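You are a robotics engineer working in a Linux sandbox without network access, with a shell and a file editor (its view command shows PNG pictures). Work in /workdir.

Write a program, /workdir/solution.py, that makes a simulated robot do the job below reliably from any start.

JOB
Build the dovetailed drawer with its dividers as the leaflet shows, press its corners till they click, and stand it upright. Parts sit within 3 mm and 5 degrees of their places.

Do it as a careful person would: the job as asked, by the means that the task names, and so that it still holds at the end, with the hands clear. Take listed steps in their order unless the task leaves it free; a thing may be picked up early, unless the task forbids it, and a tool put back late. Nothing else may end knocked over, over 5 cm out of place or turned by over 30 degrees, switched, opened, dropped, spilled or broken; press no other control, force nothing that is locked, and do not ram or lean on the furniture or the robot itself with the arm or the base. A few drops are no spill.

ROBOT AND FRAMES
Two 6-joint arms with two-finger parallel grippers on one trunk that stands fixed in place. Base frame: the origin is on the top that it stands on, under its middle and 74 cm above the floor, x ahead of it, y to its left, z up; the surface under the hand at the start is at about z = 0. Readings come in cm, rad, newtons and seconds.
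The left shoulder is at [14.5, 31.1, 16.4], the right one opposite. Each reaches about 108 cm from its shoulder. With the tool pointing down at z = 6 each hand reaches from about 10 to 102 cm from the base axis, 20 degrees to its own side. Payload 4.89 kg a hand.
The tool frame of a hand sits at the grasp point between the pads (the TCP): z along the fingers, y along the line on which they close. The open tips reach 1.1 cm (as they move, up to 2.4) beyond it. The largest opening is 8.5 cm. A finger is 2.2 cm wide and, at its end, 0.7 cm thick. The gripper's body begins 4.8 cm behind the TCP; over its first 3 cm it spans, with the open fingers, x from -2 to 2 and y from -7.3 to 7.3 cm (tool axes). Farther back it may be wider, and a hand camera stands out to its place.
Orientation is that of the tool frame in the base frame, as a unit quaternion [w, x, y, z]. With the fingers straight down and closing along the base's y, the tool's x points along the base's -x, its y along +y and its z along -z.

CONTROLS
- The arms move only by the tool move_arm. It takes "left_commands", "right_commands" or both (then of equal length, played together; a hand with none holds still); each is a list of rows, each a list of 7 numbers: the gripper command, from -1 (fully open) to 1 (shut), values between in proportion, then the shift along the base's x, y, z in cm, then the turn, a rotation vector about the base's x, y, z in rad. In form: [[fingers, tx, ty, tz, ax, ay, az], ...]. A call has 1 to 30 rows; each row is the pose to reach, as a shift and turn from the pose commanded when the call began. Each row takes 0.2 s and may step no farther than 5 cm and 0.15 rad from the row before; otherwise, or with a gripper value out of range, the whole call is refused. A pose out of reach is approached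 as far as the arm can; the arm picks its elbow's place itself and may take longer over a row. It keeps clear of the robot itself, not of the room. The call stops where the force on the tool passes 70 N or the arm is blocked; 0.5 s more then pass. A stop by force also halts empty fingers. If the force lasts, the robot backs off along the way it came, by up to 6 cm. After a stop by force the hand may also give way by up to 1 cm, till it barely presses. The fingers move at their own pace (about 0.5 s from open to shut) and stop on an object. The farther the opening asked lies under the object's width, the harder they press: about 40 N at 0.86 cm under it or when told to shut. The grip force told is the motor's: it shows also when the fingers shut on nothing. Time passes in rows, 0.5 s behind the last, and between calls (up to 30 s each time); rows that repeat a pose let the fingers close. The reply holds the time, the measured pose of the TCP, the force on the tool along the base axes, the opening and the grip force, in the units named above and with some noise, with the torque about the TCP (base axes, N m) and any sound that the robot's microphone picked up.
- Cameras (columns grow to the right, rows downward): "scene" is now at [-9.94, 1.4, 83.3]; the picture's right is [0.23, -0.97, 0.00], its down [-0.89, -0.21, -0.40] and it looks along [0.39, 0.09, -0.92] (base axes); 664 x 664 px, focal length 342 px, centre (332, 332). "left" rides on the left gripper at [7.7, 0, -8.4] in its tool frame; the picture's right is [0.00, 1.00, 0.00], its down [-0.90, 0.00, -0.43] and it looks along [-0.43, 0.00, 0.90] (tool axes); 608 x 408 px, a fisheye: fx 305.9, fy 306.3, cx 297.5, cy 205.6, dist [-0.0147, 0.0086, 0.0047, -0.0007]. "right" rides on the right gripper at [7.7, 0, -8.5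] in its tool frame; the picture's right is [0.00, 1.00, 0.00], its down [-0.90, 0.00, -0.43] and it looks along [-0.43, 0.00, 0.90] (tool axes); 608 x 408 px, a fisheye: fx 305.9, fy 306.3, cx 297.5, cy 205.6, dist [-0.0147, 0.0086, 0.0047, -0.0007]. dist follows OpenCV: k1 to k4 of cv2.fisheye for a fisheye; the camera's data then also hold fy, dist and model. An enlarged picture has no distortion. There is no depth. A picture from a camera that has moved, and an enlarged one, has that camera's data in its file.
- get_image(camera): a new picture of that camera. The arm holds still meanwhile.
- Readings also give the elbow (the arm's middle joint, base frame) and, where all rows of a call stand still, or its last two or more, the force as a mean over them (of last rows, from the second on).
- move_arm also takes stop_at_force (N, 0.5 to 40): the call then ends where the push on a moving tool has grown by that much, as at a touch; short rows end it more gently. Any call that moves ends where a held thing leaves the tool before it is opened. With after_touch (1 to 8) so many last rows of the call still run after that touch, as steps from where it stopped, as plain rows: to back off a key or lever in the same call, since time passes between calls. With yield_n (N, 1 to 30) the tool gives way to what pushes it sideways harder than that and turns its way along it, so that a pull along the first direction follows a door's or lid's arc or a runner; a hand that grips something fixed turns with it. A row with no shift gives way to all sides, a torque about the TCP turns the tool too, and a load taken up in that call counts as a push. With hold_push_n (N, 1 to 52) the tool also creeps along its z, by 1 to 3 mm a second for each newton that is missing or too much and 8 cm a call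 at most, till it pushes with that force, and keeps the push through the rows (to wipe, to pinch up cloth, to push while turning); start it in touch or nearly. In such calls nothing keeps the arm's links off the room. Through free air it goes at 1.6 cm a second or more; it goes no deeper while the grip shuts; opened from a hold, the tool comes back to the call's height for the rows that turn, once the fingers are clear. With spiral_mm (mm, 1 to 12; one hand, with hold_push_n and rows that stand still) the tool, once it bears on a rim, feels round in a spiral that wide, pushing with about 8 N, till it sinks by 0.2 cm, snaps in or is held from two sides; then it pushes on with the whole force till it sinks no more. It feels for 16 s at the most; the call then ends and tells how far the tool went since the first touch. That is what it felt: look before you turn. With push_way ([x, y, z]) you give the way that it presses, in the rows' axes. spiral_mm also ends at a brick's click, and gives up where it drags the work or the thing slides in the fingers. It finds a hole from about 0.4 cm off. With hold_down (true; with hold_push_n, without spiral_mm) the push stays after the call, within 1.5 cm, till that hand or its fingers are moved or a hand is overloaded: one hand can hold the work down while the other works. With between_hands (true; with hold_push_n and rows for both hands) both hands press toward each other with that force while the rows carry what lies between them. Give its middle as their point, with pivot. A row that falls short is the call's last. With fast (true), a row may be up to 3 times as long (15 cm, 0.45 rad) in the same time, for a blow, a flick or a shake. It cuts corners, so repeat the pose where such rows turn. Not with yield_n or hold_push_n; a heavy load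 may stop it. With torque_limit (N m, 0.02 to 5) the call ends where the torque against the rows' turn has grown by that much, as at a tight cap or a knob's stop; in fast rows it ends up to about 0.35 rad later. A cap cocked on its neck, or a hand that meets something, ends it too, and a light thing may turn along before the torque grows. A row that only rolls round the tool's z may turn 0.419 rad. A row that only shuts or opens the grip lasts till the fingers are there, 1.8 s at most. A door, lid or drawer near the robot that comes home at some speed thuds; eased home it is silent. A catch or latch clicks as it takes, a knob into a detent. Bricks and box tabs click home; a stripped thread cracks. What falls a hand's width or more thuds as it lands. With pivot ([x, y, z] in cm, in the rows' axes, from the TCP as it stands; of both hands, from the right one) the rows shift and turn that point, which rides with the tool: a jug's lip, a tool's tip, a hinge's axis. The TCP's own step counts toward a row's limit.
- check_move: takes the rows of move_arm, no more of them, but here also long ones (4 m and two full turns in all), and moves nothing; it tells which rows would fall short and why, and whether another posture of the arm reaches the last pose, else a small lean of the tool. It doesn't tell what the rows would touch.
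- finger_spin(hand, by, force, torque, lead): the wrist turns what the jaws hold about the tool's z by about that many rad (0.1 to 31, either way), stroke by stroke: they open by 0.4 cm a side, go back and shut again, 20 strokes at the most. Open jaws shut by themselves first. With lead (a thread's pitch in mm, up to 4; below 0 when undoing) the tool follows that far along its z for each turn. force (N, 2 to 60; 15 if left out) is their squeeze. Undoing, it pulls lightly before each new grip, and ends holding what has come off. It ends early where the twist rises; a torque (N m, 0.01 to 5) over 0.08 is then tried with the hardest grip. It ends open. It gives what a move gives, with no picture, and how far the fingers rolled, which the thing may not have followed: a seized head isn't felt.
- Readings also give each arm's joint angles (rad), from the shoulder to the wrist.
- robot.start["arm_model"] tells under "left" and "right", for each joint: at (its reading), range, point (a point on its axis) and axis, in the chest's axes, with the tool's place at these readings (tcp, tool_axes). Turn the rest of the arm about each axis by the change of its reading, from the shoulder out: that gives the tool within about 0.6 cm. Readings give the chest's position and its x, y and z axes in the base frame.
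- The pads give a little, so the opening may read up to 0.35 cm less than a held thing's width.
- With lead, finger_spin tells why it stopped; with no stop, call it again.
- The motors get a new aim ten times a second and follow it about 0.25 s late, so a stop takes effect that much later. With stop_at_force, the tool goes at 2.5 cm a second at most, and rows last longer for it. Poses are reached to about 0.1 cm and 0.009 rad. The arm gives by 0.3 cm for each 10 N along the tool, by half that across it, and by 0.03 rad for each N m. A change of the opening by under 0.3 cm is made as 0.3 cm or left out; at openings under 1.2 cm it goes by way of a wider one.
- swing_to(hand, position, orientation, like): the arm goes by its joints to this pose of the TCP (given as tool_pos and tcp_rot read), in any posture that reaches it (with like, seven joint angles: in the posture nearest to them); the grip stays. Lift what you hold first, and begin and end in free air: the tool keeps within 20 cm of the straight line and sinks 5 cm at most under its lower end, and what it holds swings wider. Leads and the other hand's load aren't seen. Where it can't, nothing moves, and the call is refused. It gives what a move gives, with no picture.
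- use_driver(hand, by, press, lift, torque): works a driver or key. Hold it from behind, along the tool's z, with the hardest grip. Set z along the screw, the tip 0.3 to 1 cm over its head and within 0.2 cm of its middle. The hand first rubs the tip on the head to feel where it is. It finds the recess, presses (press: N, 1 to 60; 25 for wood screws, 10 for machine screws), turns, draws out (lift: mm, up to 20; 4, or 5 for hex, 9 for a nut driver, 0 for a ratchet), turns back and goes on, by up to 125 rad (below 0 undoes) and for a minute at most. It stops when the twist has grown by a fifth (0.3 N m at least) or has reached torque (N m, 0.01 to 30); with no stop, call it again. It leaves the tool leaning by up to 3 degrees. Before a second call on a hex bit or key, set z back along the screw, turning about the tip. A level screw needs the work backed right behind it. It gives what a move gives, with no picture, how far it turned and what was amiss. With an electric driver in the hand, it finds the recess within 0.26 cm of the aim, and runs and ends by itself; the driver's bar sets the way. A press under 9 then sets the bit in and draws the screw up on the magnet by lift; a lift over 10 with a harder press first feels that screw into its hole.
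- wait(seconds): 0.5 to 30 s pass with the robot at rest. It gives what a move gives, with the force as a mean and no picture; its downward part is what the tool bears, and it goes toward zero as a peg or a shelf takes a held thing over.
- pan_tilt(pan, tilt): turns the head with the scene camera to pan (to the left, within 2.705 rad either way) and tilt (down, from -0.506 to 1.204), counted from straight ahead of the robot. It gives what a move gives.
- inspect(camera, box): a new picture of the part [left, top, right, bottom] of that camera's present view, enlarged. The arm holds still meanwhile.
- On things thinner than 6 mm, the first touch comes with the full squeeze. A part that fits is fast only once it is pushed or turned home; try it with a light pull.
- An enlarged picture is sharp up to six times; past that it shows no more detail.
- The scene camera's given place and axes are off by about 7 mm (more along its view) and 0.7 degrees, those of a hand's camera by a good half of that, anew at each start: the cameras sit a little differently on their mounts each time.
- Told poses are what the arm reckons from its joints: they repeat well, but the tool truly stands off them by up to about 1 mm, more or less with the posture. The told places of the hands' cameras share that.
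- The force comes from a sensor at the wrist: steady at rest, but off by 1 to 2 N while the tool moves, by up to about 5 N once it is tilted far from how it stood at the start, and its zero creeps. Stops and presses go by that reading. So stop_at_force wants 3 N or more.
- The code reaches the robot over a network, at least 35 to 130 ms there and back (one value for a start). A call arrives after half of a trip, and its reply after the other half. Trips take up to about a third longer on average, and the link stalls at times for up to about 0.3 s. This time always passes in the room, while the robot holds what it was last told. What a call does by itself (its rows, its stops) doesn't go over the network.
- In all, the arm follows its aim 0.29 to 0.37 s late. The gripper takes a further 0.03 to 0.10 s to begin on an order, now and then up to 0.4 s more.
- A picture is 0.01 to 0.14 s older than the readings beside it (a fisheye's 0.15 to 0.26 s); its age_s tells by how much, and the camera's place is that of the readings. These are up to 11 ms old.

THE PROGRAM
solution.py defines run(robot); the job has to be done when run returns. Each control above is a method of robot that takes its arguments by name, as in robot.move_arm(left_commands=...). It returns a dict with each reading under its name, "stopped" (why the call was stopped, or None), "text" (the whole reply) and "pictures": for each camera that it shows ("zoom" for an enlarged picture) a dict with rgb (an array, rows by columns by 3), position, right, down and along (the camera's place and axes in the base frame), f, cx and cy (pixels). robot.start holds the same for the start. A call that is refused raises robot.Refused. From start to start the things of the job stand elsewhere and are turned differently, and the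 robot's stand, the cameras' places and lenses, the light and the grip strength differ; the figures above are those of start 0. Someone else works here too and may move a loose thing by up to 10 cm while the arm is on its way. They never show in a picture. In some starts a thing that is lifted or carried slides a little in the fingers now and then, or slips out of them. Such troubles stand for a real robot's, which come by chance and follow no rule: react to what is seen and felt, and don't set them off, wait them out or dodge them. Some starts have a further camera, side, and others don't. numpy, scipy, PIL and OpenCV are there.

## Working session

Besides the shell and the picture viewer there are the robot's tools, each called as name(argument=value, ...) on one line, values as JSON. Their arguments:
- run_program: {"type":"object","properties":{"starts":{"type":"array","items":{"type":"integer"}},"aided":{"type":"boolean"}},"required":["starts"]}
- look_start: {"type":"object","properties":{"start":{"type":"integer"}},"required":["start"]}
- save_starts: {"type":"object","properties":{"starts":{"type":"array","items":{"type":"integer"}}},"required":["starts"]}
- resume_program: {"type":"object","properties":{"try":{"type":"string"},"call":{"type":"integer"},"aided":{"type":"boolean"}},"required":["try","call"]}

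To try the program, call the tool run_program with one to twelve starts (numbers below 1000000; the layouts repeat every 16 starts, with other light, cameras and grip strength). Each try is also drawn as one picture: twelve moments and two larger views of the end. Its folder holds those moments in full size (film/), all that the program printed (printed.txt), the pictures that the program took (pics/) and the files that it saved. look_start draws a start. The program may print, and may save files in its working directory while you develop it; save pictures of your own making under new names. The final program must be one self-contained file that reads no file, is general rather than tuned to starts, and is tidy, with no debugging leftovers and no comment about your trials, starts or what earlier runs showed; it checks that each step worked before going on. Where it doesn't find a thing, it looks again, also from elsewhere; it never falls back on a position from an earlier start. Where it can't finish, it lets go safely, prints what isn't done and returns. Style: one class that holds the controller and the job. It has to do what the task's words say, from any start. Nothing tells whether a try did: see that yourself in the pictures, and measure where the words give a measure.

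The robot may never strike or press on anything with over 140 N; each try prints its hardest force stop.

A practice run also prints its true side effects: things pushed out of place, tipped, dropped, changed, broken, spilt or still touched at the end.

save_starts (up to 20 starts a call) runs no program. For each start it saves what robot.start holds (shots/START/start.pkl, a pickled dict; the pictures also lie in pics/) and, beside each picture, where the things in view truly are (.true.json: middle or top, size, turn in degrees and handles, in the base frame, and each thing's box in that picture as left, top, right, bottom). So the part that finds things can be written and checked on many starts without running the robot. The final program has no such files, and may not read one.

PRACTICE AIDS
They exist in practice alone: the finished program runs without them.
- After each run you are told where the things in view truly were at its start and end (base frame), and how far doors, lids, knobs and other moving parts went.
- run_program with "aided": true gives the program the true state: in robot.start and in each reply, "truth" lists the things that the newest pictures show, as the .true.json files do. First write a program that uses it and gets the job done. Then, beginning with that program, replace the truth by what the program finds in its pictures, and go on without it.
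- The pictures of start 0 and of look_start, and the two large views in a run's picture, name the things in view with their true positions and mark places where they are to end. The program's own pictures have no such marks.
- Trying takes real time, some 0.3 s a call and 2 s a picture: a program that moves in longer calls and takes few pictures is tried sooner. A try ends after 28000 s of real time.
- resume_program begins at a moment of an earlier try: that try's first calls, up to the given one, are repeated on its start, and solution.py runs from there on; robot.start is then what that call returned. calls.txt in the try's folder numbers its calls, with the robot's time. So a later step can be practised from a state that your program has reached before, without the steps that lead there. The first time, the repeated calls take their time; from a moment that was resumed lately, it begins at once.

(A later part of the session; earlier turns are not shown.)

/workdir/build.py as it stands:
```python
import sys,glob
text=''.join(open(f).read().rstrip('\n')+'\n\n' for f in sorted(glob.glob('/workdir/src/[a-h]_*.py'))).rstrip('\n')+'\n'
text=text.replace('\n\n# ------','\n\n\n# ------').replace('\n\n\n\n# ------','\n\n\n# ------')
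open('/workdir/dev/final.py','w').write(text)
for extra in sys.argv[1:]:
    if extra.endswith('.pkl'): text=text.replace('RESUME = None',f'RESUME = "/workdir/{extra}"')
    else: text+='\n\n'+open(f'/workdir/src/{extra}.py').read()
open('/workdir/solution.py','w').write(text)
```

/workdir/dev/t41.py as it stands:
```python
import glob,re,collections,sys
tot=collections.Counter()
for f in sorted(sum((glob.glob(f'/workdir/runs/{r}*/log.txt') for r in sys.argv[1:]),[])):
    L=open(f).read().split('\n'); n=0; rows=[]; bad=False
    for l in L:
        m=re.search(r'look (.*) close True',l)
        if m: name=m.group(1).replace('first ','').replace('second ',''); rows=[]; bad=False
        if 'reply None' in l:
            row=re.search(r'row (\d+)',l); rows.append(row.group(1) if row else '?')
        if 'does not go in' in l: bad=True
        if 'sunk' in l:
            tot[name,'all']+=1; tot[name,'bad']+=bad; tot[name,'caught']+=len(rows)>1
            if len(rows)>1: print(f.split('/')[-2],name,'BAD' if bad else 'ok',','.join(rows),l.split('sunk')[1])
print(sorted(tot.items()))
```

run_program(starts=[140,141,142,143,144,145,146,147,148,149,150,151])

```text
start 140: the program ran to its end; ended at 1035 s after 434 calls; force stops 0; side effects: none; picture: runs/066_start140/film.png
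truly, at the start (base frame, cm): left drawer side middle [46.2, -16.3, 0.7], turned -142.0 degrees; drawer bottom middle [50.9, -41.3, 9.9], turned 75.0 degrees; long divider middle [22.2, -30.2, 2.9], turned 17.0 degrees; short divider middle [24.4, -37.4, 2.9], turned 17.0 degrees; long divider middle [23.3, -33.8, 2.9], turned 17.0 degrees; short divider middle [25.5, -41.1, 2.9], turned 17.0 degrees; drawer front middle [30.7, 11.5, 1.5], turned -93.0 degrees; drawer back middle [26.6, 25.0, 0.5], turned -98.0 degrees; right drawer side middle [26.3, 36.8, 0.5], turned -16.0 degrees; drawer leaflet middle [70.1, -7.5, 13.3], turned -90.0 degrees; bottom holder middle [50.6, -41.3, 1.7], turned -15.0 degrees; carpenter pencil middle [70.0, 32.0, 0.4], turned 75.0 degrees
truly, at the end (base frame, cm): left drawer side middle [33.3, -4.4, 3.0], turned -10.0 degrees; drawer bottom middle [32.1, -13.3, 1.4], turned 170.0 degrees; long divider middle [32.5, -10.4, 3.5], turned 170.0 degrees; short divider middle [28.9, -12.7, 3.5], turned -100.0 degrees; long divider middle [31.5, -16.1, 3.5], turned 170.0 degrees; short divider middle [35.2, -13.8, 3.5], turned -100.0 degrees; drawer front middle [21.3, -11.4, 3.0], turned -10.0 degrees; drawer back middle [41.6, -15.0, 3.0], turned -10.0 degrees; right drawer side middle [30.2, -22.1, 3.0], turned -10.0 degrees; bottom holder middle [50.6, -41.3, 1.7], turned -15.0 degrees; board holder middle [23.8, -35.7, 1.4], turned -74.0 degrees
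174 s: the left side slipped out of the fingers
The drawer is built and stands upright.

start 141: the program ran to its end; ended at 1010 s after 425 calls; force stops 0; side effects: none; picture: runs/066_start141/film.png
truly, at the start (base frame, cm): left drawer side middle [27.2, -8.1, 0.7], turned -54.0 degrees; drawer bottom middle [58.8, -26.8, 9.9], turned 110.0 degrees; long divider middle [25.0, -24.7, 2.9], turned 22.0 degrees; short divider middle [27.9, -31.8, 2.9], turned 22.0 degrees; long divider middle [26.5, -28.3, 2.9], turned 22.0 degrees; short divider middle [29.4, -35.3, 2.9], turned 22.0 degrees; drawer front middle [22.5, 19.6, 1.5], turned -84.0 degrees; drawer back middle [23.7, 29.5, 0.5], turned -96.0 degrees; right drawer side middle [37.8, 43.2, 0.5], turned -153.0 degrees; drawer leaflet middle [64.3, 10.7, 13.3], turned -84.0 degrees; bottom holder middle [58.6, -26.9, 1.7], turned 20.0 degrees; carpenter pencil middle [70.0, 42.0, 0.4], turned 75.0 degrees; board holder middle [27.2, -30.0, 1.4], turned -68.0 degrees
truly, at the end (base frame, cm): left drawer side middle [33.3, 5.8, 3.0], turned -10.0 degrees; drawer bottom middle [31.9, -3.1, 1.4], turned -10.0 degrees; long divider middle [32.5, -0.3, 3.5], turned -10.0 degrees; short divider middle [28.8, -2.6, 3.5], turned -100.0 degrees; long divider middle [31.5, -6.0, 3.5], turned 170.0 degrees; short divider middle [35.1, -3.7, 3.5], turned -100.0 degrees; drawer front middle [21.3, -1.3, 3.0], turned -10.0 degrees; drawer back middle [41.6, -4.9, 3.0], turned -10.0 degrees; right drawer side middle [30.2, -12.0, 3.0], turned -10.0 degrees
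The drawer is built and stands upright.

start 142: the program ran to its end; ended at 1082 s after 450 calls; force stops 0; side effects: none; picture: runs/066_start142/film.png
truly, at the start (base frame, cm): left drawer side middle [34.8, 12.9, 0.7], turned 162.0 degrees; drawer bottom middle [48.8, -13.2, 9.9], turned 74.0 degrees; long divider middle [20.7, 2.1, 2.9], turned -1.0 degrees; short divider middle [20.5, -5.5, 2.9], turned -1.0 degrees; long divider middle [20.6, -1.7, 2.9], turned -1.0 degrees; short divider middle [20.5, -9.3, 2.9], turned -1.0 degrees; drawer front middle [24.1, 41.5, 1.5], turned -88.0 degrees; drawer back middle [30.8, 50.7, 0.5], turned -92.0 degrees; right drawer side middle [24.8, 65.9, 0.5], turned 128.0 degrees; board holder middle [20.6, -3.6, 1.4], turned -91.0 degrees; bottom holder middle [48.6, -13.2, 1.7], turned -16.0 degrees; drawer leaflet middle [68.0, 25.4, 13.3], turned -92.0 degrees
truly, at the end (base frame, cm): left drawer side middle [35.8, 15.7, 3.0], turned 161.0 degrees; drawer bottom middle [38.6, 24.2, 1.4], turned 161.0 degrees; long divider middle [37.7, 21.5, 3.5], turned -19.0 degrees; short divider middle [41.7, 23.2, 3.5], turned 71.0 degrees; long divider middle [39.6, 27.0, 3.5], turned -19.0 degrees; short divider middle [35.6, 25.3, 3.5], turned -109.0 degrees; drawer front middle [48.8, 20.7, 3.0], turned 161.0 degrees; drawer back middle [29.3, 27.5, 3.0], turned 161.0 degrees; right drawer side middle [41.7, 32.7, 3.0], turned 161.0 degrees
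586 s: the first long divider slipped out of the fingers
810 s: the first short divider slipped out of the fingers
The drawer is built and stands upright.

start 143: the program ran to its end; ended at 940 s after 381 calls; force stops 0; side effects: none; picture: runs/066_start143/film.png
truly, at the start (base frame, cm): left drawer side middle [34.9, -4.2, 0.7], turned -20.0 degrees; drawer bottom middle [48.2, -26.6, 9.9], turned 71.0 degrees; long divider middle [28.9, -25.0, 2.9], turned 10.0 degrees; short divider middle [30.2, -32.5, 2.9], turned 10.0 degrees; long divider middle [29.5, -28.8, 2.9], turned 10.0 degrees; short divider middle [30.8, -36.3, 2.9], turned 10.0 degrees; drawer front middle [34.4, 21.0, 1.5], turned -99.0 degrees; drawer back middle [30.0, 30.5, 0.5], turned -90.0 degrees; right drawer side middle [34.1, 45.7, 0.5], turned -65.0 degrees; bottom holder middle [48.0, -26.5, 1.7], turned -19.0 degrees; drawer leaflet middle [69.5, -7.9, 13.3], turned -89.0 degrees; carpenter pencil middle [70.0, 42.0, 0.4], turned 75.0 degrees; board holder middle [29.8, -30.7, 1.4], turned -80.0 degrees
truly, at the end (base frame, cm): left drawer side middle [31.6, 6.7, 3.0], turned -10.0 degrees; drawer bottom middle [30.2, -2.2, 1.4], turned 170.0 degrees; long divider middle [30.7, 0.7, 3.5], turned -10.0 degrees; short divider middle [27.0, -1.6, 3.5], turned 80.0 degrees; long divider middle [29.6, -5.1, 3.5], turned 170.0 degrees; short divider middle [33.3, -2.7, 3.5], turned 80.0 degrees; drawer front middle [19.5, -0.3, 3.0], turned -10.0 degrees; drawer back middle [39.8, -4.0, 3.0], turned -10.0 degrees; right drawer side middle [28.4, -11.1, 3.0], turned -10.0 degrees
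The drawer is built and stands upright.

start 144: the program ran to its end; ended at 972 s after 395 calls; force stops 0; side effects: none; picture: runs/066_start144/film.png
truly, at the start (base frame, cm): left drawer side middle [31.9, 9.3, 0.7], turned 156.0 degrees; drawer bottom middle [45.2, -27.3, 9.9], turned 101.0 degrees; long divider middle [21.2, -14.1, 2.9], turned 13.0 degrees; short divider middle [22.8, -21.5, 2.9], turned 13.0 degrees; long divider middle [22.0, -17.8, 2.9], turned 13.0 degrees; short divider middle [23.7, -25.2, 2.9], turned 13.0 degrees; drawer front middle [30.4, 31.5, 1.5], turned -86.0 degrees; drawer back middle [29.2, 40.9, 0.5], turned -84.0 degrees; right drawer side middle [25.7, 57.0, 0.5], turned 140.0 degrees; drawer leaflet middle [62.9, 20.1, 13.3], turned -76.0 degrees; carpenter pencil middle [70.0, 52.0, 0.4], turned 75.0 degrees; bottom holder middle [45.0, -27.3, 1.7], turned 11.0 degrees; board holder middle [22.4, -19.6, 1.4], turned -77.0 degrees
truly, at the end (base frame, cm): left drawer side middle [34.5, 14.8, 3.0], turned 10.0 degrees; drawer bottom middle [36.3, 6.0, 1.4], turned 10.0 degrees; long divider middle [35.8, 8.9, 3.5], turned -170.0 degrees; short divider middle [33.2, 5.5, 3.5], turned 100.0 degrees; long divider middle [36.8, 3.2, 3.5], turned 10.0 degrees; short divider middle [39.5, 6.6, 3.5], turned -80.0 degrees; drawer front middle [25.7, 4.1, 3.0], turned 10.0 degrees; drawer back middle [46.0, 7.7, 3.0], turned 10.0 degrees; right drawer side middle [37.7, -2.9, 3.0], turned 10.0 degrees
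The drawer is built and stands upright.

start 145: the program ran to its end; ended at 963 s after 391 calls; force stops 0; side effects: none; picture: runs/066_start145/film.png
truly, at the start (base frame, cm): left drawer side middle [30.3, -2.9, 0.7], turned 150.0 degrees; drawer bottom middle [60.8, -25.2, 9.9], turned 69.0 degrees; long divider middle [21.0, -24.7, 2.9], turned 19.0 degrees; short divider middle [23.4, -31.9, 2.9], turned 19.0 degrees; long divider middle [22.2, -28.3, 2.9], turned 19.0 degrees; short divider middle [24.6, -35.5, 2.9], turned 19.0 degrees; drawer front middle [21.7, 22.0, 1.5], turned -93.0 degrees; drawer back middle [37.2, 33.0, 0.5], turned -90.0 degrees; right drawer side middle [29.7, 46.4, 0.5], turned 166.0 degrees; carpenter pencil middle [70.0, 42.0, 0.4], turned 75.0 degrees; bottom holder middle [60.6, -25.1, 1.7], turned -21.0 degrees; drawer leaflet middle [66.7, 7.1, 13.3], turned -88.0 degrees; board holder middle [22.8, -30.1, 1.4], turned -71.0 degrees
truly, at the end (base frame, cm): left drawer side middle [32.6, 5.8, 3.0], turned -10.0 degrees; drawer bottom middle [31.2, -3.0, 1.4], turned -10.0 degrees; long divider middle [31.8, -0.3, 3.5], turned 170.0 degrees; short divider middle [28.1, -2.6, 3.5], turned -100.0 degrees; long divider middle [30.8, -6.0, 3.5], turned 170.0 degrees; short divider middle [34.4, -3.7, 3.5], turned -100.0 degrees; drawer front middle [20.6, -1.3, 3.0], turned -10.0 degrees; drawer back middle [40.9, -4.8, 3.0], turned -10.0 degrees; right drawer side middle [29.5, -11.9, 3.0], turned -10.0 degrees
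The drawer is built and stands upright.

start 146: the program ran to its end; ended at 987 s after 402 calls; force stops 0; side effects: none; picture: runs/066_start146/film.png
truly, at the start (base frame, cm): left drawer side middle [19.2, 12.4, 0.7], turned 145.0 degrees; drawer bottom middle [53.7, -24.0, 9.9], turned 65.0 degrees; long divider middle [23.3, -14.7, 2.9], turned -27.0 degrees; short divider middle [19.9, -21.5, 2.9], turned -27.0 degrees; long divider middle [21.6, -18.1, 2.9], turned -27.0 degrees; short divider middle [18.2, -24.9, 2.9], turned -27.0 degrees; drawer front middle [29.1, 30.6, 1.5], turned -84.0 degrees; drawer back middle [32.0, 43.9, 0.5], turned -86.0 degrees; right drawer side middle [28.7, 60.7, 0.5], turned 156.0 degrees; drawer leaflet middle [66.2, 19.6, 13.3], turned -87.0 degrees; bottom holder middle [53.5, -23.9, 1.7], turned -25.0 degrees; carpenter pencil middle [70.0, 52.0, 0.4], turned 75.0 degrees; board holder middle [20.7, -19.8, 1.4], turned -117.0 degrees
truly, at the end (base frame, cm): left drawer side middle [30.8, 14.9, 3.0], turned 10.0 degrees; drawer bottom middle [32.6, 6.1, 1.4], turned 10.0 degrees; long divider middle [32.1, 8.9, 3.5], turned -170.0 degrees; short divider middle [29.5, 5.5, 3.5], turned -80.0 degrees; long divider middle [33.1, 3.2, 3.5], turned -170.0 degrees; short divider middle [35.8, 6.6, 3.5], turned -80.0 degrees; drawer front middle [21.9, 4.1, 3.0], turned 10.0 degrees; drawer back middle [42.2, 7.8, 3.0], turned 10.0 degrees; right drawer side middle [33.9, -2.9, 3.0], turned 10.0 degrees
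The drawer is built and stands upright.

start 147: the program ran to its end; ended at 976 s after 407 calls; force stops 0; side effects: none; picture: runs/066_start147/film.png
truly, at the start (base frame, cm): left drawer side middle [32.9, -4.4, 0.7], turned -129.0 degrees; drawer bottom middle [44.2, -34.5, 9.9], turned 93.0 degrees; long divider middle [24.9, -25.2, 2.9], turned 29.0 degrees; short divider middle [28.6, -31.9, 2.9], turned 29.0 degrees; long divider middle [26.8, -28.5, 2.9], turned 29.0 degrees; short divider middle [30.5, -35.2, 2.9], turned 29.0 degrees; drawer front middle [23.8, 22.1, 1.5], turned -91.0 degrees; drawer back middle [25.3, 34.8, 0.5], turned -77.0 degrees; right drawer side middle [37.2, 46.9, 0.5], turned 172.0 degrees; drawer leaflet middle [63.3, -0.8, 13.3], turned -96.0 degrees; bottom holder middle [44.0, -34.5, 1.7], turned 3.0 degrees; board holder middle [27.7, -30.2, 1.4], turned -61.0 degrees; carpenter pencil middle [70.0, 42.0, 0.4], turned 75.0 degrees
truly, at the end (base frame, cm): left drawer side middle [31.5, 5.8, 3.0], turned -10.0 degrees; drawer bottom middle [30.1, -3.1, 1.4], turned 170.0 degrees; long divider middle [30.7, -0.3, 3.5], turned 170.0 degrees; short divider middle [27.0, -2.5, 3.5], turned -100.0 degrees; long divider middle [29.7, -6.0, 3.5], turned -10.0 degrees; short divider middle [33.3, -3.6, 3.5], turned 80.0 degrees; drawer front middle [19.5, -1.3, 3.0], turned -10.0 degrees; drawer back middle [39.8, -4.8, 3.0], turned -10.0 degrees; right drawer side middle [28.4, -12.0, 3.0], turned -10.0 degrees; bottom holder middle [43.9, -34.5, 1.7], turned 3.0 degrees
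709 s: the second long divider slipped out of the fingers
The drawer is built and stands upright.

start 148: the program ran to its end; ended at 954 s after 410 calls; force stops 0; side effects: none; picture: runs/066_start148/film.png
truly, at the start (base frame, cm): left drawer side middle [31.4, 17.2, 0.7], turned -4.0 degrees; drawer bottom middle [45.6, -28.1, 9.9], turned 79.0 degrees; long divider middle [21.5, -11.5, 2.9], turned -22.0 degrees; short divider middle [18.7, -18.6, 2.9], turned -22.0 degrees; long divider middle [20.1, -15.0, 2.9], turned -22.0 degrees; short divider middle [17.2, -22.1, 2.9], turned -22.0 degrees; drawer front middle [29.6, 30.7, 1.5], turned -81.0 degrees; drawer back middle [27.9, 40.2, 0.5], turned -96.0 degrees; right drawer side middle [26.0, 55.1, 0.5], turned 32.0 degrees; carpenter pencil middle [70.0, 52.0, 0.4], turned 75.0 degrees; drawer leaflet middle [69.2, 15.1, 13.3], turned -90.0 degrees; board holder middle [19.4, -16.8, 1.4], turned -112.0 degrees; bottom holder middle [45.4, -28.1, 1.7], turned -11.0 degrees
truly, at the end (base frame, cm): left drawer side middle [31.9, 13.8, 3.0], turned 20.0 degrees; drawer bottom middle [35.1, 5.5, 1.4], turned 20.0 degrees; long divider middle [34.3, 8.2, 3.5], turned -160.0 degrees; short divider middle [32.2, 4.4, 3.5], turned 110.0 degrees; long divider middle [36.2, 2.8, 3.5], turned 20.0 degrees; short divider middle [38.3, 6.6, 3.5], turned -70.0 degrees; drawer front middle [25.1, 1.8, 3.0], turned 20.0 degrees; drawer back middle [44.4, 8.8, 3.0], turned 20.0 degrees; right drawer side middle [38.1, -3.1, 3.0], turned 20.0 degrees
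138 s: the left side is not where it was
The drawer is built and stands upright.

start 149: the program ran to its end; ended at 1030 s after 415 calls; force stops 0; side effects: none; picture: runs/066_start149/film.png
truly, at the start (base frame, cm): left drawer side middle [31.5, -8.2, 0.7], turned -158.0 degrees; drawer bottom middle [44.4, -38.5, 9.9], turned 91.0 degrees; long divider middle [28.4, -28.9, 2.9], turned -30.0 degrees; short divider middle [24.6, -35.5, 2.9], turned -30.0 degrees; long divider middle [26.5, -32.2, 2.9], turned -30.0 degrees; short divider middle [22.6, -38.8, 2.9], turned -30.0 degrees; drawer front middle [32.8, 16.7, 1.5], turned -84.0 degrees; drawer back middle [36.1, 24.7, 0.5], turned -94.0 degrees; right drawer side middle [23.1, 38.1, 0.5], turned 13.0 degrees; drawer leaflet middle [64.4, -15.1, 13.3], turned -88.0 degrees; bottom holder middle [44.2, -38.5, 1.7], turned 1.0 degrees; carpenter pencil middle [65.0, 37.0, 0.4], turned 75.0 degrees; board holder middle [25.5, -33.8, 1.4], turned -120.0 degrees
truly, at the end (base frame, cm): left drawer side middle [28.6, -0.3, 3.0], turned -10.0 degrees; drawer bottom middle [27.3, -9.1, 1.4], turned -10.0 degrees; long divider middle [27.8, -6.3, 3.5], turned 170.0 degrees; short divider middle [24.1, -8.6, 3.5], turned 80.0 degrees; long divider middle [26.8, -12.0, 3.5], turned 170.0 degrees; short divider middle [30.5, -9.7, 3.5], turned 80.0 degrees; drawer front middle [16.6, -7.4, 3.0], turned -10.0 degrees; drawer back middle [36.9, -10.8, 3.0], turned -10.0 degrees; right drawer side middle [25.5, -18.0, 3.0], turned -10.0 degrees; bottom holder middle [44.1, -38.5, 1.7], turned 1.0 degrees; board holder middle [25.5, -33.9, 1.4], turned -120.0 degrees
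The drawer is built and stands upright.

start 150: the program ran to its end; ended at 968 s after 397 calls; force stops 0; side effects: none; picture: runs/066_start150/film.png
truly, at the start (base frame, cm): left drawer side middle [31.8, 4.8, 0.7], turned 180.0 degrees; drawer bottom middle [44.7, -31.6, 9.9], turned 108.0 degrees; long divider middle [19.2, -20.6, 2.9], turned 13.0 degrees; short divider middle [20.9, -28.0, 2.9], turned 13.0 degrees; long divider middle [20.1, -24.3, 2.9], turned 13.0 degrees; short divider middle [21.8, -31.7, 2.9], turned 13.0 degrees; drawer front middle [35.3, 21.4, 1.5], turned -78.0 degrees; drawer back middle [26.9, 34.5, 0.5], turned -109.0 degrees; right drawer side middle [45.6, 49.7, 0.5], turned -29.0 degrees; carpenter pencil middle [70.0, 42.0, 0.4], turned 75.0 degrees; drawer leaflet middle [67.2, -9.0, 13.3], turned -89.0 degrees; bottom holder middle [44.5, -31.6, 1.7], turned 18.0 degrees
truly, at the end (base frame, cm): left drawer side middle [29.4, 6.0, 3.0], turned -10.0 degrees; drawer bottom middle [27.9, -2.9, 1.4], turned 170.0 degrees; long divider middle [28.4, 0.0, 3.5], turned 170.0 degrees; short divider middle [24.8, -2.4, 3.5], turned -100.0 degrees; long divider middle [27.4, -5.8, 3.5], turned 170.0 degrees; short divider middle [31.0, -3.5, 3.5], turned -100.0 degrees; drawer front middle [17.3, -1.0, 3.0], turned -10.0 degrees; drawer back middle [37.6, -4.7, 3.0], turned -10.0 degrees; right drawer side middle [26.2, -11.8, 3.0], turned -10.0 degrees
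The drawer is built and stands upright.

start 151: the program ran to its end; ended at 1160 s after 485 calls; force stops 0; side effects: none; picture: runs/066_start151/film.png
truly, at the start (base frame, cm): left drawer side middle [31.7, 3.2, 0.7], turned -4.0 degrees; drawer bottom middle [36.7, -37.7, 9.9], turned 61.0 degrees; long divider middle [18.6, -18.4, 2.9], turned 4.0 degrees; short divider middle [19.2, -26.0, 2.9], turned 4.0 degrees; long divider middle [18.9, -22.2, 2.9], turned 4.0 degrees; short divider middle [19.5, -29.8, 2.9], turned 4.0 degrees; drawer front middle [26.0, 19.3, 1.5], turned -85.0 degrees; drawer back middle [35.2, 33.8, 0.5], turned -77.0 degrees; right drawer side middle [36.3, 51.5, 0.5], turned -165.0 degrees; drawer leaflet middle [66.1, -8.3, 13.3], turned -96.0 degrees; carpenter pencil middle [70.0, 42.0, 0.4], turned 75.0 degrees; bottom holder middle [36.5, -37.6, 1.7], turned -29.0 degrees
truly, at the end (base frame, cm): left drawer side middle [30.5, 6.2, 3.0], turned -9.0 degrees; drawer bottom middle [29.3, -2.7, 1.4], turned 171.0 degrees; long divider middle [29.7, 0.1, 3.5], turned 171.0 degrees; short divider middle [26.1, -2.2, 3.5], turned -99.0 degrees; long divider middle [28.8, -5.6, 3.5], turned -9.0 degrees; short divider middle [32.4, -3.2, 3.5], turned -99.0 degrees; drawer front middle [18.6, -1.0, 3.0], turned -9.0 degrees; drawer back middle [38.9, -4.3, 3.0], turned -9.0 degrees; right drawer side middle [27.6, -11.6, 3.0], turned -9.0 degrees; bottom holder middle [36.4, -37.6, 1.7], turned -30.0 degrees
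424 s: the right side slipped out of the fingers
806 s: the second long divider does not go in
825 s: the second long divider has slid in the fingers
898 s: the second long divider does not go in
922 s: the second long divider has slid in the fingers
926 s: the left arm did not get through (out of reach)
The drawer is built and stands upright.
```

```bash
cd /workdir; grep -l "pop\|LEANT\|CRASH" runs/066_*/log.txt; for r in runs/066_*; do echo -n "$(basename $r) $(grep -c "reply snap" $r/log.txt) | "; done; echo; python3 dev/t41.py 066 | grep -v "ok 7,23\|ok 8,23\|ok 19,13" | cut -c1-200; grep -v "gauge" runs/066_start151/log.txt | sed -n '/fit_in first long/,/fit_in first short/p' | cut -c1-200
```

```text
066_start140 3 | 066_start141 3 | 066_start142 3 | 066_start143 3 | 066_start144 3 | 066_start145 3 | 066_start146 3 | 066_start147 3 | 066_start148 3 | 066_start149 3 | 066_start150 3 | 066_start151 3 | 
066_start141 right side ok 7,9  [0.01 0.04 0.1  0.01 0.06 0.23] force [0.8 1.6 0.4]
066_start142 right side ok 7,7,6  [ 0.06  0.03  0.05  0.04 -0.02  0.09] force [ 0.5 -0.2  1.5]
066_start144 short divider ok 20,14  [ 0.03  0.07 -0.03 -0.03  0.06 -0.02] force [0.4 0.2 0.4]
066_start148 long divider ok 6,4  [-0.01  0.1  -0.05 -0.    0.08 -0.04] force [-1.4 -0.2  6. ]
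066_start149 short divider ok 19,14  [ 0.04  0.05 -0.02  0.02  0.05  0.01] force [-0.2  0.   0.1]
066_start151 long divider BAD 6,16,3,4,3  [0.02 0.03 1.79 0.03 0.07 1.82] force [-1.1  2.   3.3]
066_start151 long divider BAD 6,14,5,3,3  [0.03 0.06 2.1  0.04 0.11 2.11] force [-1.5  2.9  4.1]
[(('back', 'all'), 12), (('back', 'bad'), 0), (('back', 'caught'), 0), (('bottom', 'all'), 12), (('bottom', 'bad'), 0), (('bottom', 'caught'), 0), (('front', 'all'), 12), (('front', 'bad'), 0), (('fro
[275 t642 c75] STEP fit_in first long divider rss 273
[278 t651 c75] spot right first long divider [ 18.6  -18.38   2.9 ] x4.2 y94.2 up[0. 0. 1.] share 0.65 seen 213
[280 t654 c75] spot right first long divider [ 18.59 -18.37   2.9 ] x4.3 y94.3 up[0. 0. 1.] share 0.63 seen 168
[282 t658 c75] clasp right first long divider hold w0.6 o0 lean 0 at [ 18.61 -18.34   5.48] along [ 0.  0. -1.] opening 0.61 force [ 0.16 -0.3   0.21]
[283 t661 c75] fetched first long divider by right width 0.61 along [-0.  0. -1.] place [29.68 -0.26  6.12] along [ 0.  0. -1.]
[287 t677 c76] vantage left True [36.43 11.02 10.  ] along [-0.43 -0.84 -0.33]
[289 t677 c79] look first long divider close False share 0.57/0.72 misfit [-0.1  -0.    9.58 -0.09  0.08  9.65]
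[296 t687 c81] look first long divider close True share 0.84/0.87 misfit [ 0.05 -0.06  4.63  0.04 -0.12  4.57]
[299 t695 c81]    reply None | row 7 (right hand): the force on the tool changed by as much as was asked; the comma
[301 t700 c81]    reply None | row 23 (right hand): the force on the tool changed by as much as was asked; the comm
[301 t706 c81] sunk [-0.01  0.04 -0.07 -0.01  0.02 -0.06] force [-0.1 -0.3  0.6]
[303 t709 c81] pressed (8, 3) force [-1.89 -2.27 11.12] clicks 3 z 6.05 [ 0.01  0.04 -0.08  0.01  0.02 -0.07]
[306 t710 c84] look first long divider close False share 0.51/0.76 misfit [ 0.05  0.02  0.05  0.04 -0.04 -0.19]
[309 t719 c84] STEP fit_in second long divider rss 273
[313 t732 c84] spot right second long divider [ 18.91 -22.16   2.9 ] x4.3 y94.3 up[ 0. -0.  1.] share 0.70 seen 213
[315 t735 c84] spot right second long divider [ 18.94 -22.16   2.89] x4.2 y94.2 up[-0. -0.  1.] share 0.69 seen 141
[317 t739 c84] clasp right second long divider hold w0.6 o0 lean 15 at [ 19.25 -22.15   5.71] along [-0.26 -0.02 -0.97] opening 0.61 force [-0.79  0.45  0.27]
[318 t742 c84] fetched second long divider by right width 0.61 along [-0.26 -0.02 -0.97] place [28.94 -5.9   6.34] along [-0.25  0.04 -0.97]
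[320 t752 c87] vantage left True [36.46  9.49 12.63] along [-0.43 -0.84 -0.34]
[322 t752 c90] look second long divider close False share 0.56/0.65 misfit [-0.1  -0.03  9.5  -0.1   0.01  9.66]
[329 t763 c94] look second long divider close True share 0.80/0.73 misfit [ 0.01 -0.04  4.5  -0.01 -0.14  4.5 ]
[335 t780 c94]    reply None | row 6 (right hand): the force on the tool changed by as much as was asked; the comma
[337 t785 c94]    reply None | row 16 (right hand): the force on the tool changed by as much as was asked; the comm
[339 t792 c94]    reply None | row 3 (right hand): the force on the tool changed by as much as was asked; the comma
[341 t796 c94]    reply None | row 4 (right hand): the force on the tool changed by as much as was asked; the comma
[343 t801 c94]    reply None | row 3 (right hand): the force on the tool changed by as much as was asked; the comma
[344 t806 c94] TROUBLE the second long divider does not go in < sink < fit_in < traced < attempt < _loud < persist
[344 t806 c94] sunk [0.02 0.03 1.79 0.03 0.07 1.82] force [-1.1  2.   3.3]
[347 t817 c94] fetched second long divider by right width 0.61 along [-0.25  0.04 -0.97] place [29.05 -5.84  6.4 ] along [-0.25  0.04 -0.97]
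[349 t825 c95] vantage left True [36.56  9.57 12.6 ] along [-0.44 -0.84 -0.34]
[351 t825 c98] look second long divider close False share 0.52/0.66 misfit [ 0.8  -0.22  7.59  0.29 -0.12 12.02]
[351 t825 c98] TROUBLE the second long divider has slid in the fingers < fit_in < traced < attempt < _loud < persist < build < run
[354 t837 c98] fetched second long divider by right width 0.61 along [-0.25  0.04 -0.97] place [29.5  -5.88  6.14] along [-0.46  0.08 -0.88]
[356 t846 c99] vantage left True [37.49  7.39 15.64] along [-0.49 -0.71 -0.51]
[358 t846 c102] look second long divider close False share 0.52/0.69 misfit [-0.01 -0.02  9.73 -0.01 -0.01  9.67]
[367 t862 c104] look second long divider close True share 0.81/0.73 misfit [ 0.04  0.07  4.7   0.01 -0.08  4.56]
[371 t872 c104]    reply None | row 6 (right hand): the force on the tool changed by as much as was asked; the comma
[373 t878 c105]    reply None | row 14 (right hand): the force on the tool changed by as much as was asked; the comm
[375 t884 c105]    reply None | row 5 (right hand): the force on the tool changed by as much as was asked; the comma
[377 t889 c105]    reply None | row 3 (right hand): the force on the tool changed by as much as was asked; the comma
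[379 t894 c105]    reply None | row 3 (right hand): the force on the tool changed by as much as was asked; the comma
[380 t898 c105] TROUBLE the second long divider does not go in < sink < fit_in < traced < attempt < _loud < persist
[380 t898 c105] sunk [0.03 0.06 2.1  0.04 0.11 2.11] force [-1.5  2.9  4.1]
[383 t910 c105] fetched second long divider by right width 0.61 along [-0.46  0.08 -0.89] place [29.49 -5.81  6.07] along [-0.46  0.08 -0.89]
[386 t922 c106] vantage left True [27.2   7.72 18.69] along [ 0.1  -0.73 -0.68]
[388 t922 c109] look second long divider close False share 0.64/0.70 misfit [ 0.73 -0.39  7.38  0.25 -0.16 11.75]
[388 t922 c109] TROUBLE the second long divider has slid in the fingers < fit_in < traced < attempt < _loud < persist < build < run
[389 t926 c109] TROUBLE the left arm did not get through (out of reach) < play < move < back_off < recover < traced < attempt < _loud < persist
[391 t935 c109] fetched second long divider by right width 0.61 along [-0.46  0.08 -0.89] place [29.95 -5.79  5.92] along [-0.64  0.12 -0.76]
[394 t946 c111] vantage left True [28.75  8.03 18.62] along [ 0.01 -0.74 -0.68]
[396 t946 c113] look second long divider close False share 0.59/0.68 misfit [-0.04 -0.09  9.58 -0.04 -0.1   9.58]
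[401 t952 c116] look second long divider close True share 0.76/0.79 misfit [ 0.03 -0.    4.61  0.01 -0.07  4.56]
[407 t967 c116]    reply None | row 25 (right hand): the force on the tool changed by as much as was asked; the comm
[407 t973 c116] sunk [-0.02  0.   -0.01 -0.02 -0.04 -0.07] force [-2.2  1.9  2.5]
[409 t976 c116] pressed (8, 3) force [-3.96  1.48 12.37] clicks 3 z 5.89 [ 0.01  0.01 -0.02  0.01 -0.03 -0.08]
[412 t977 c118] look second long divider close False share 0.55/0.72 misfit [-0.03 -0.01 -0.08 -0.03 -0.03 -0.07]
[415 t986 c118] STEP fit_in first short divider rss 277
```

```bash
cd /workdir; cp -r src dev/src_v7; python3 build.py; python3 -m pyflakes solution.py 2>&1 | head; awk 'length>120' solution.py | wc -l; grep -n "open(\|pickle\|LOG\|RESUME" solution.py; tail -5 solution.py; cp solution.py dev/solution_067.py; md5sum solution.py
```

```text
python3.13: No module named pyflakes
0
        print("Not done: " + "; ".join(undone) if undone else "The drawer is built and stands upright.")


def run(robot):
    DrawerBuilder(robot).build()
6b0fb2da42b699291967a1f48df0c386  solution.py
```

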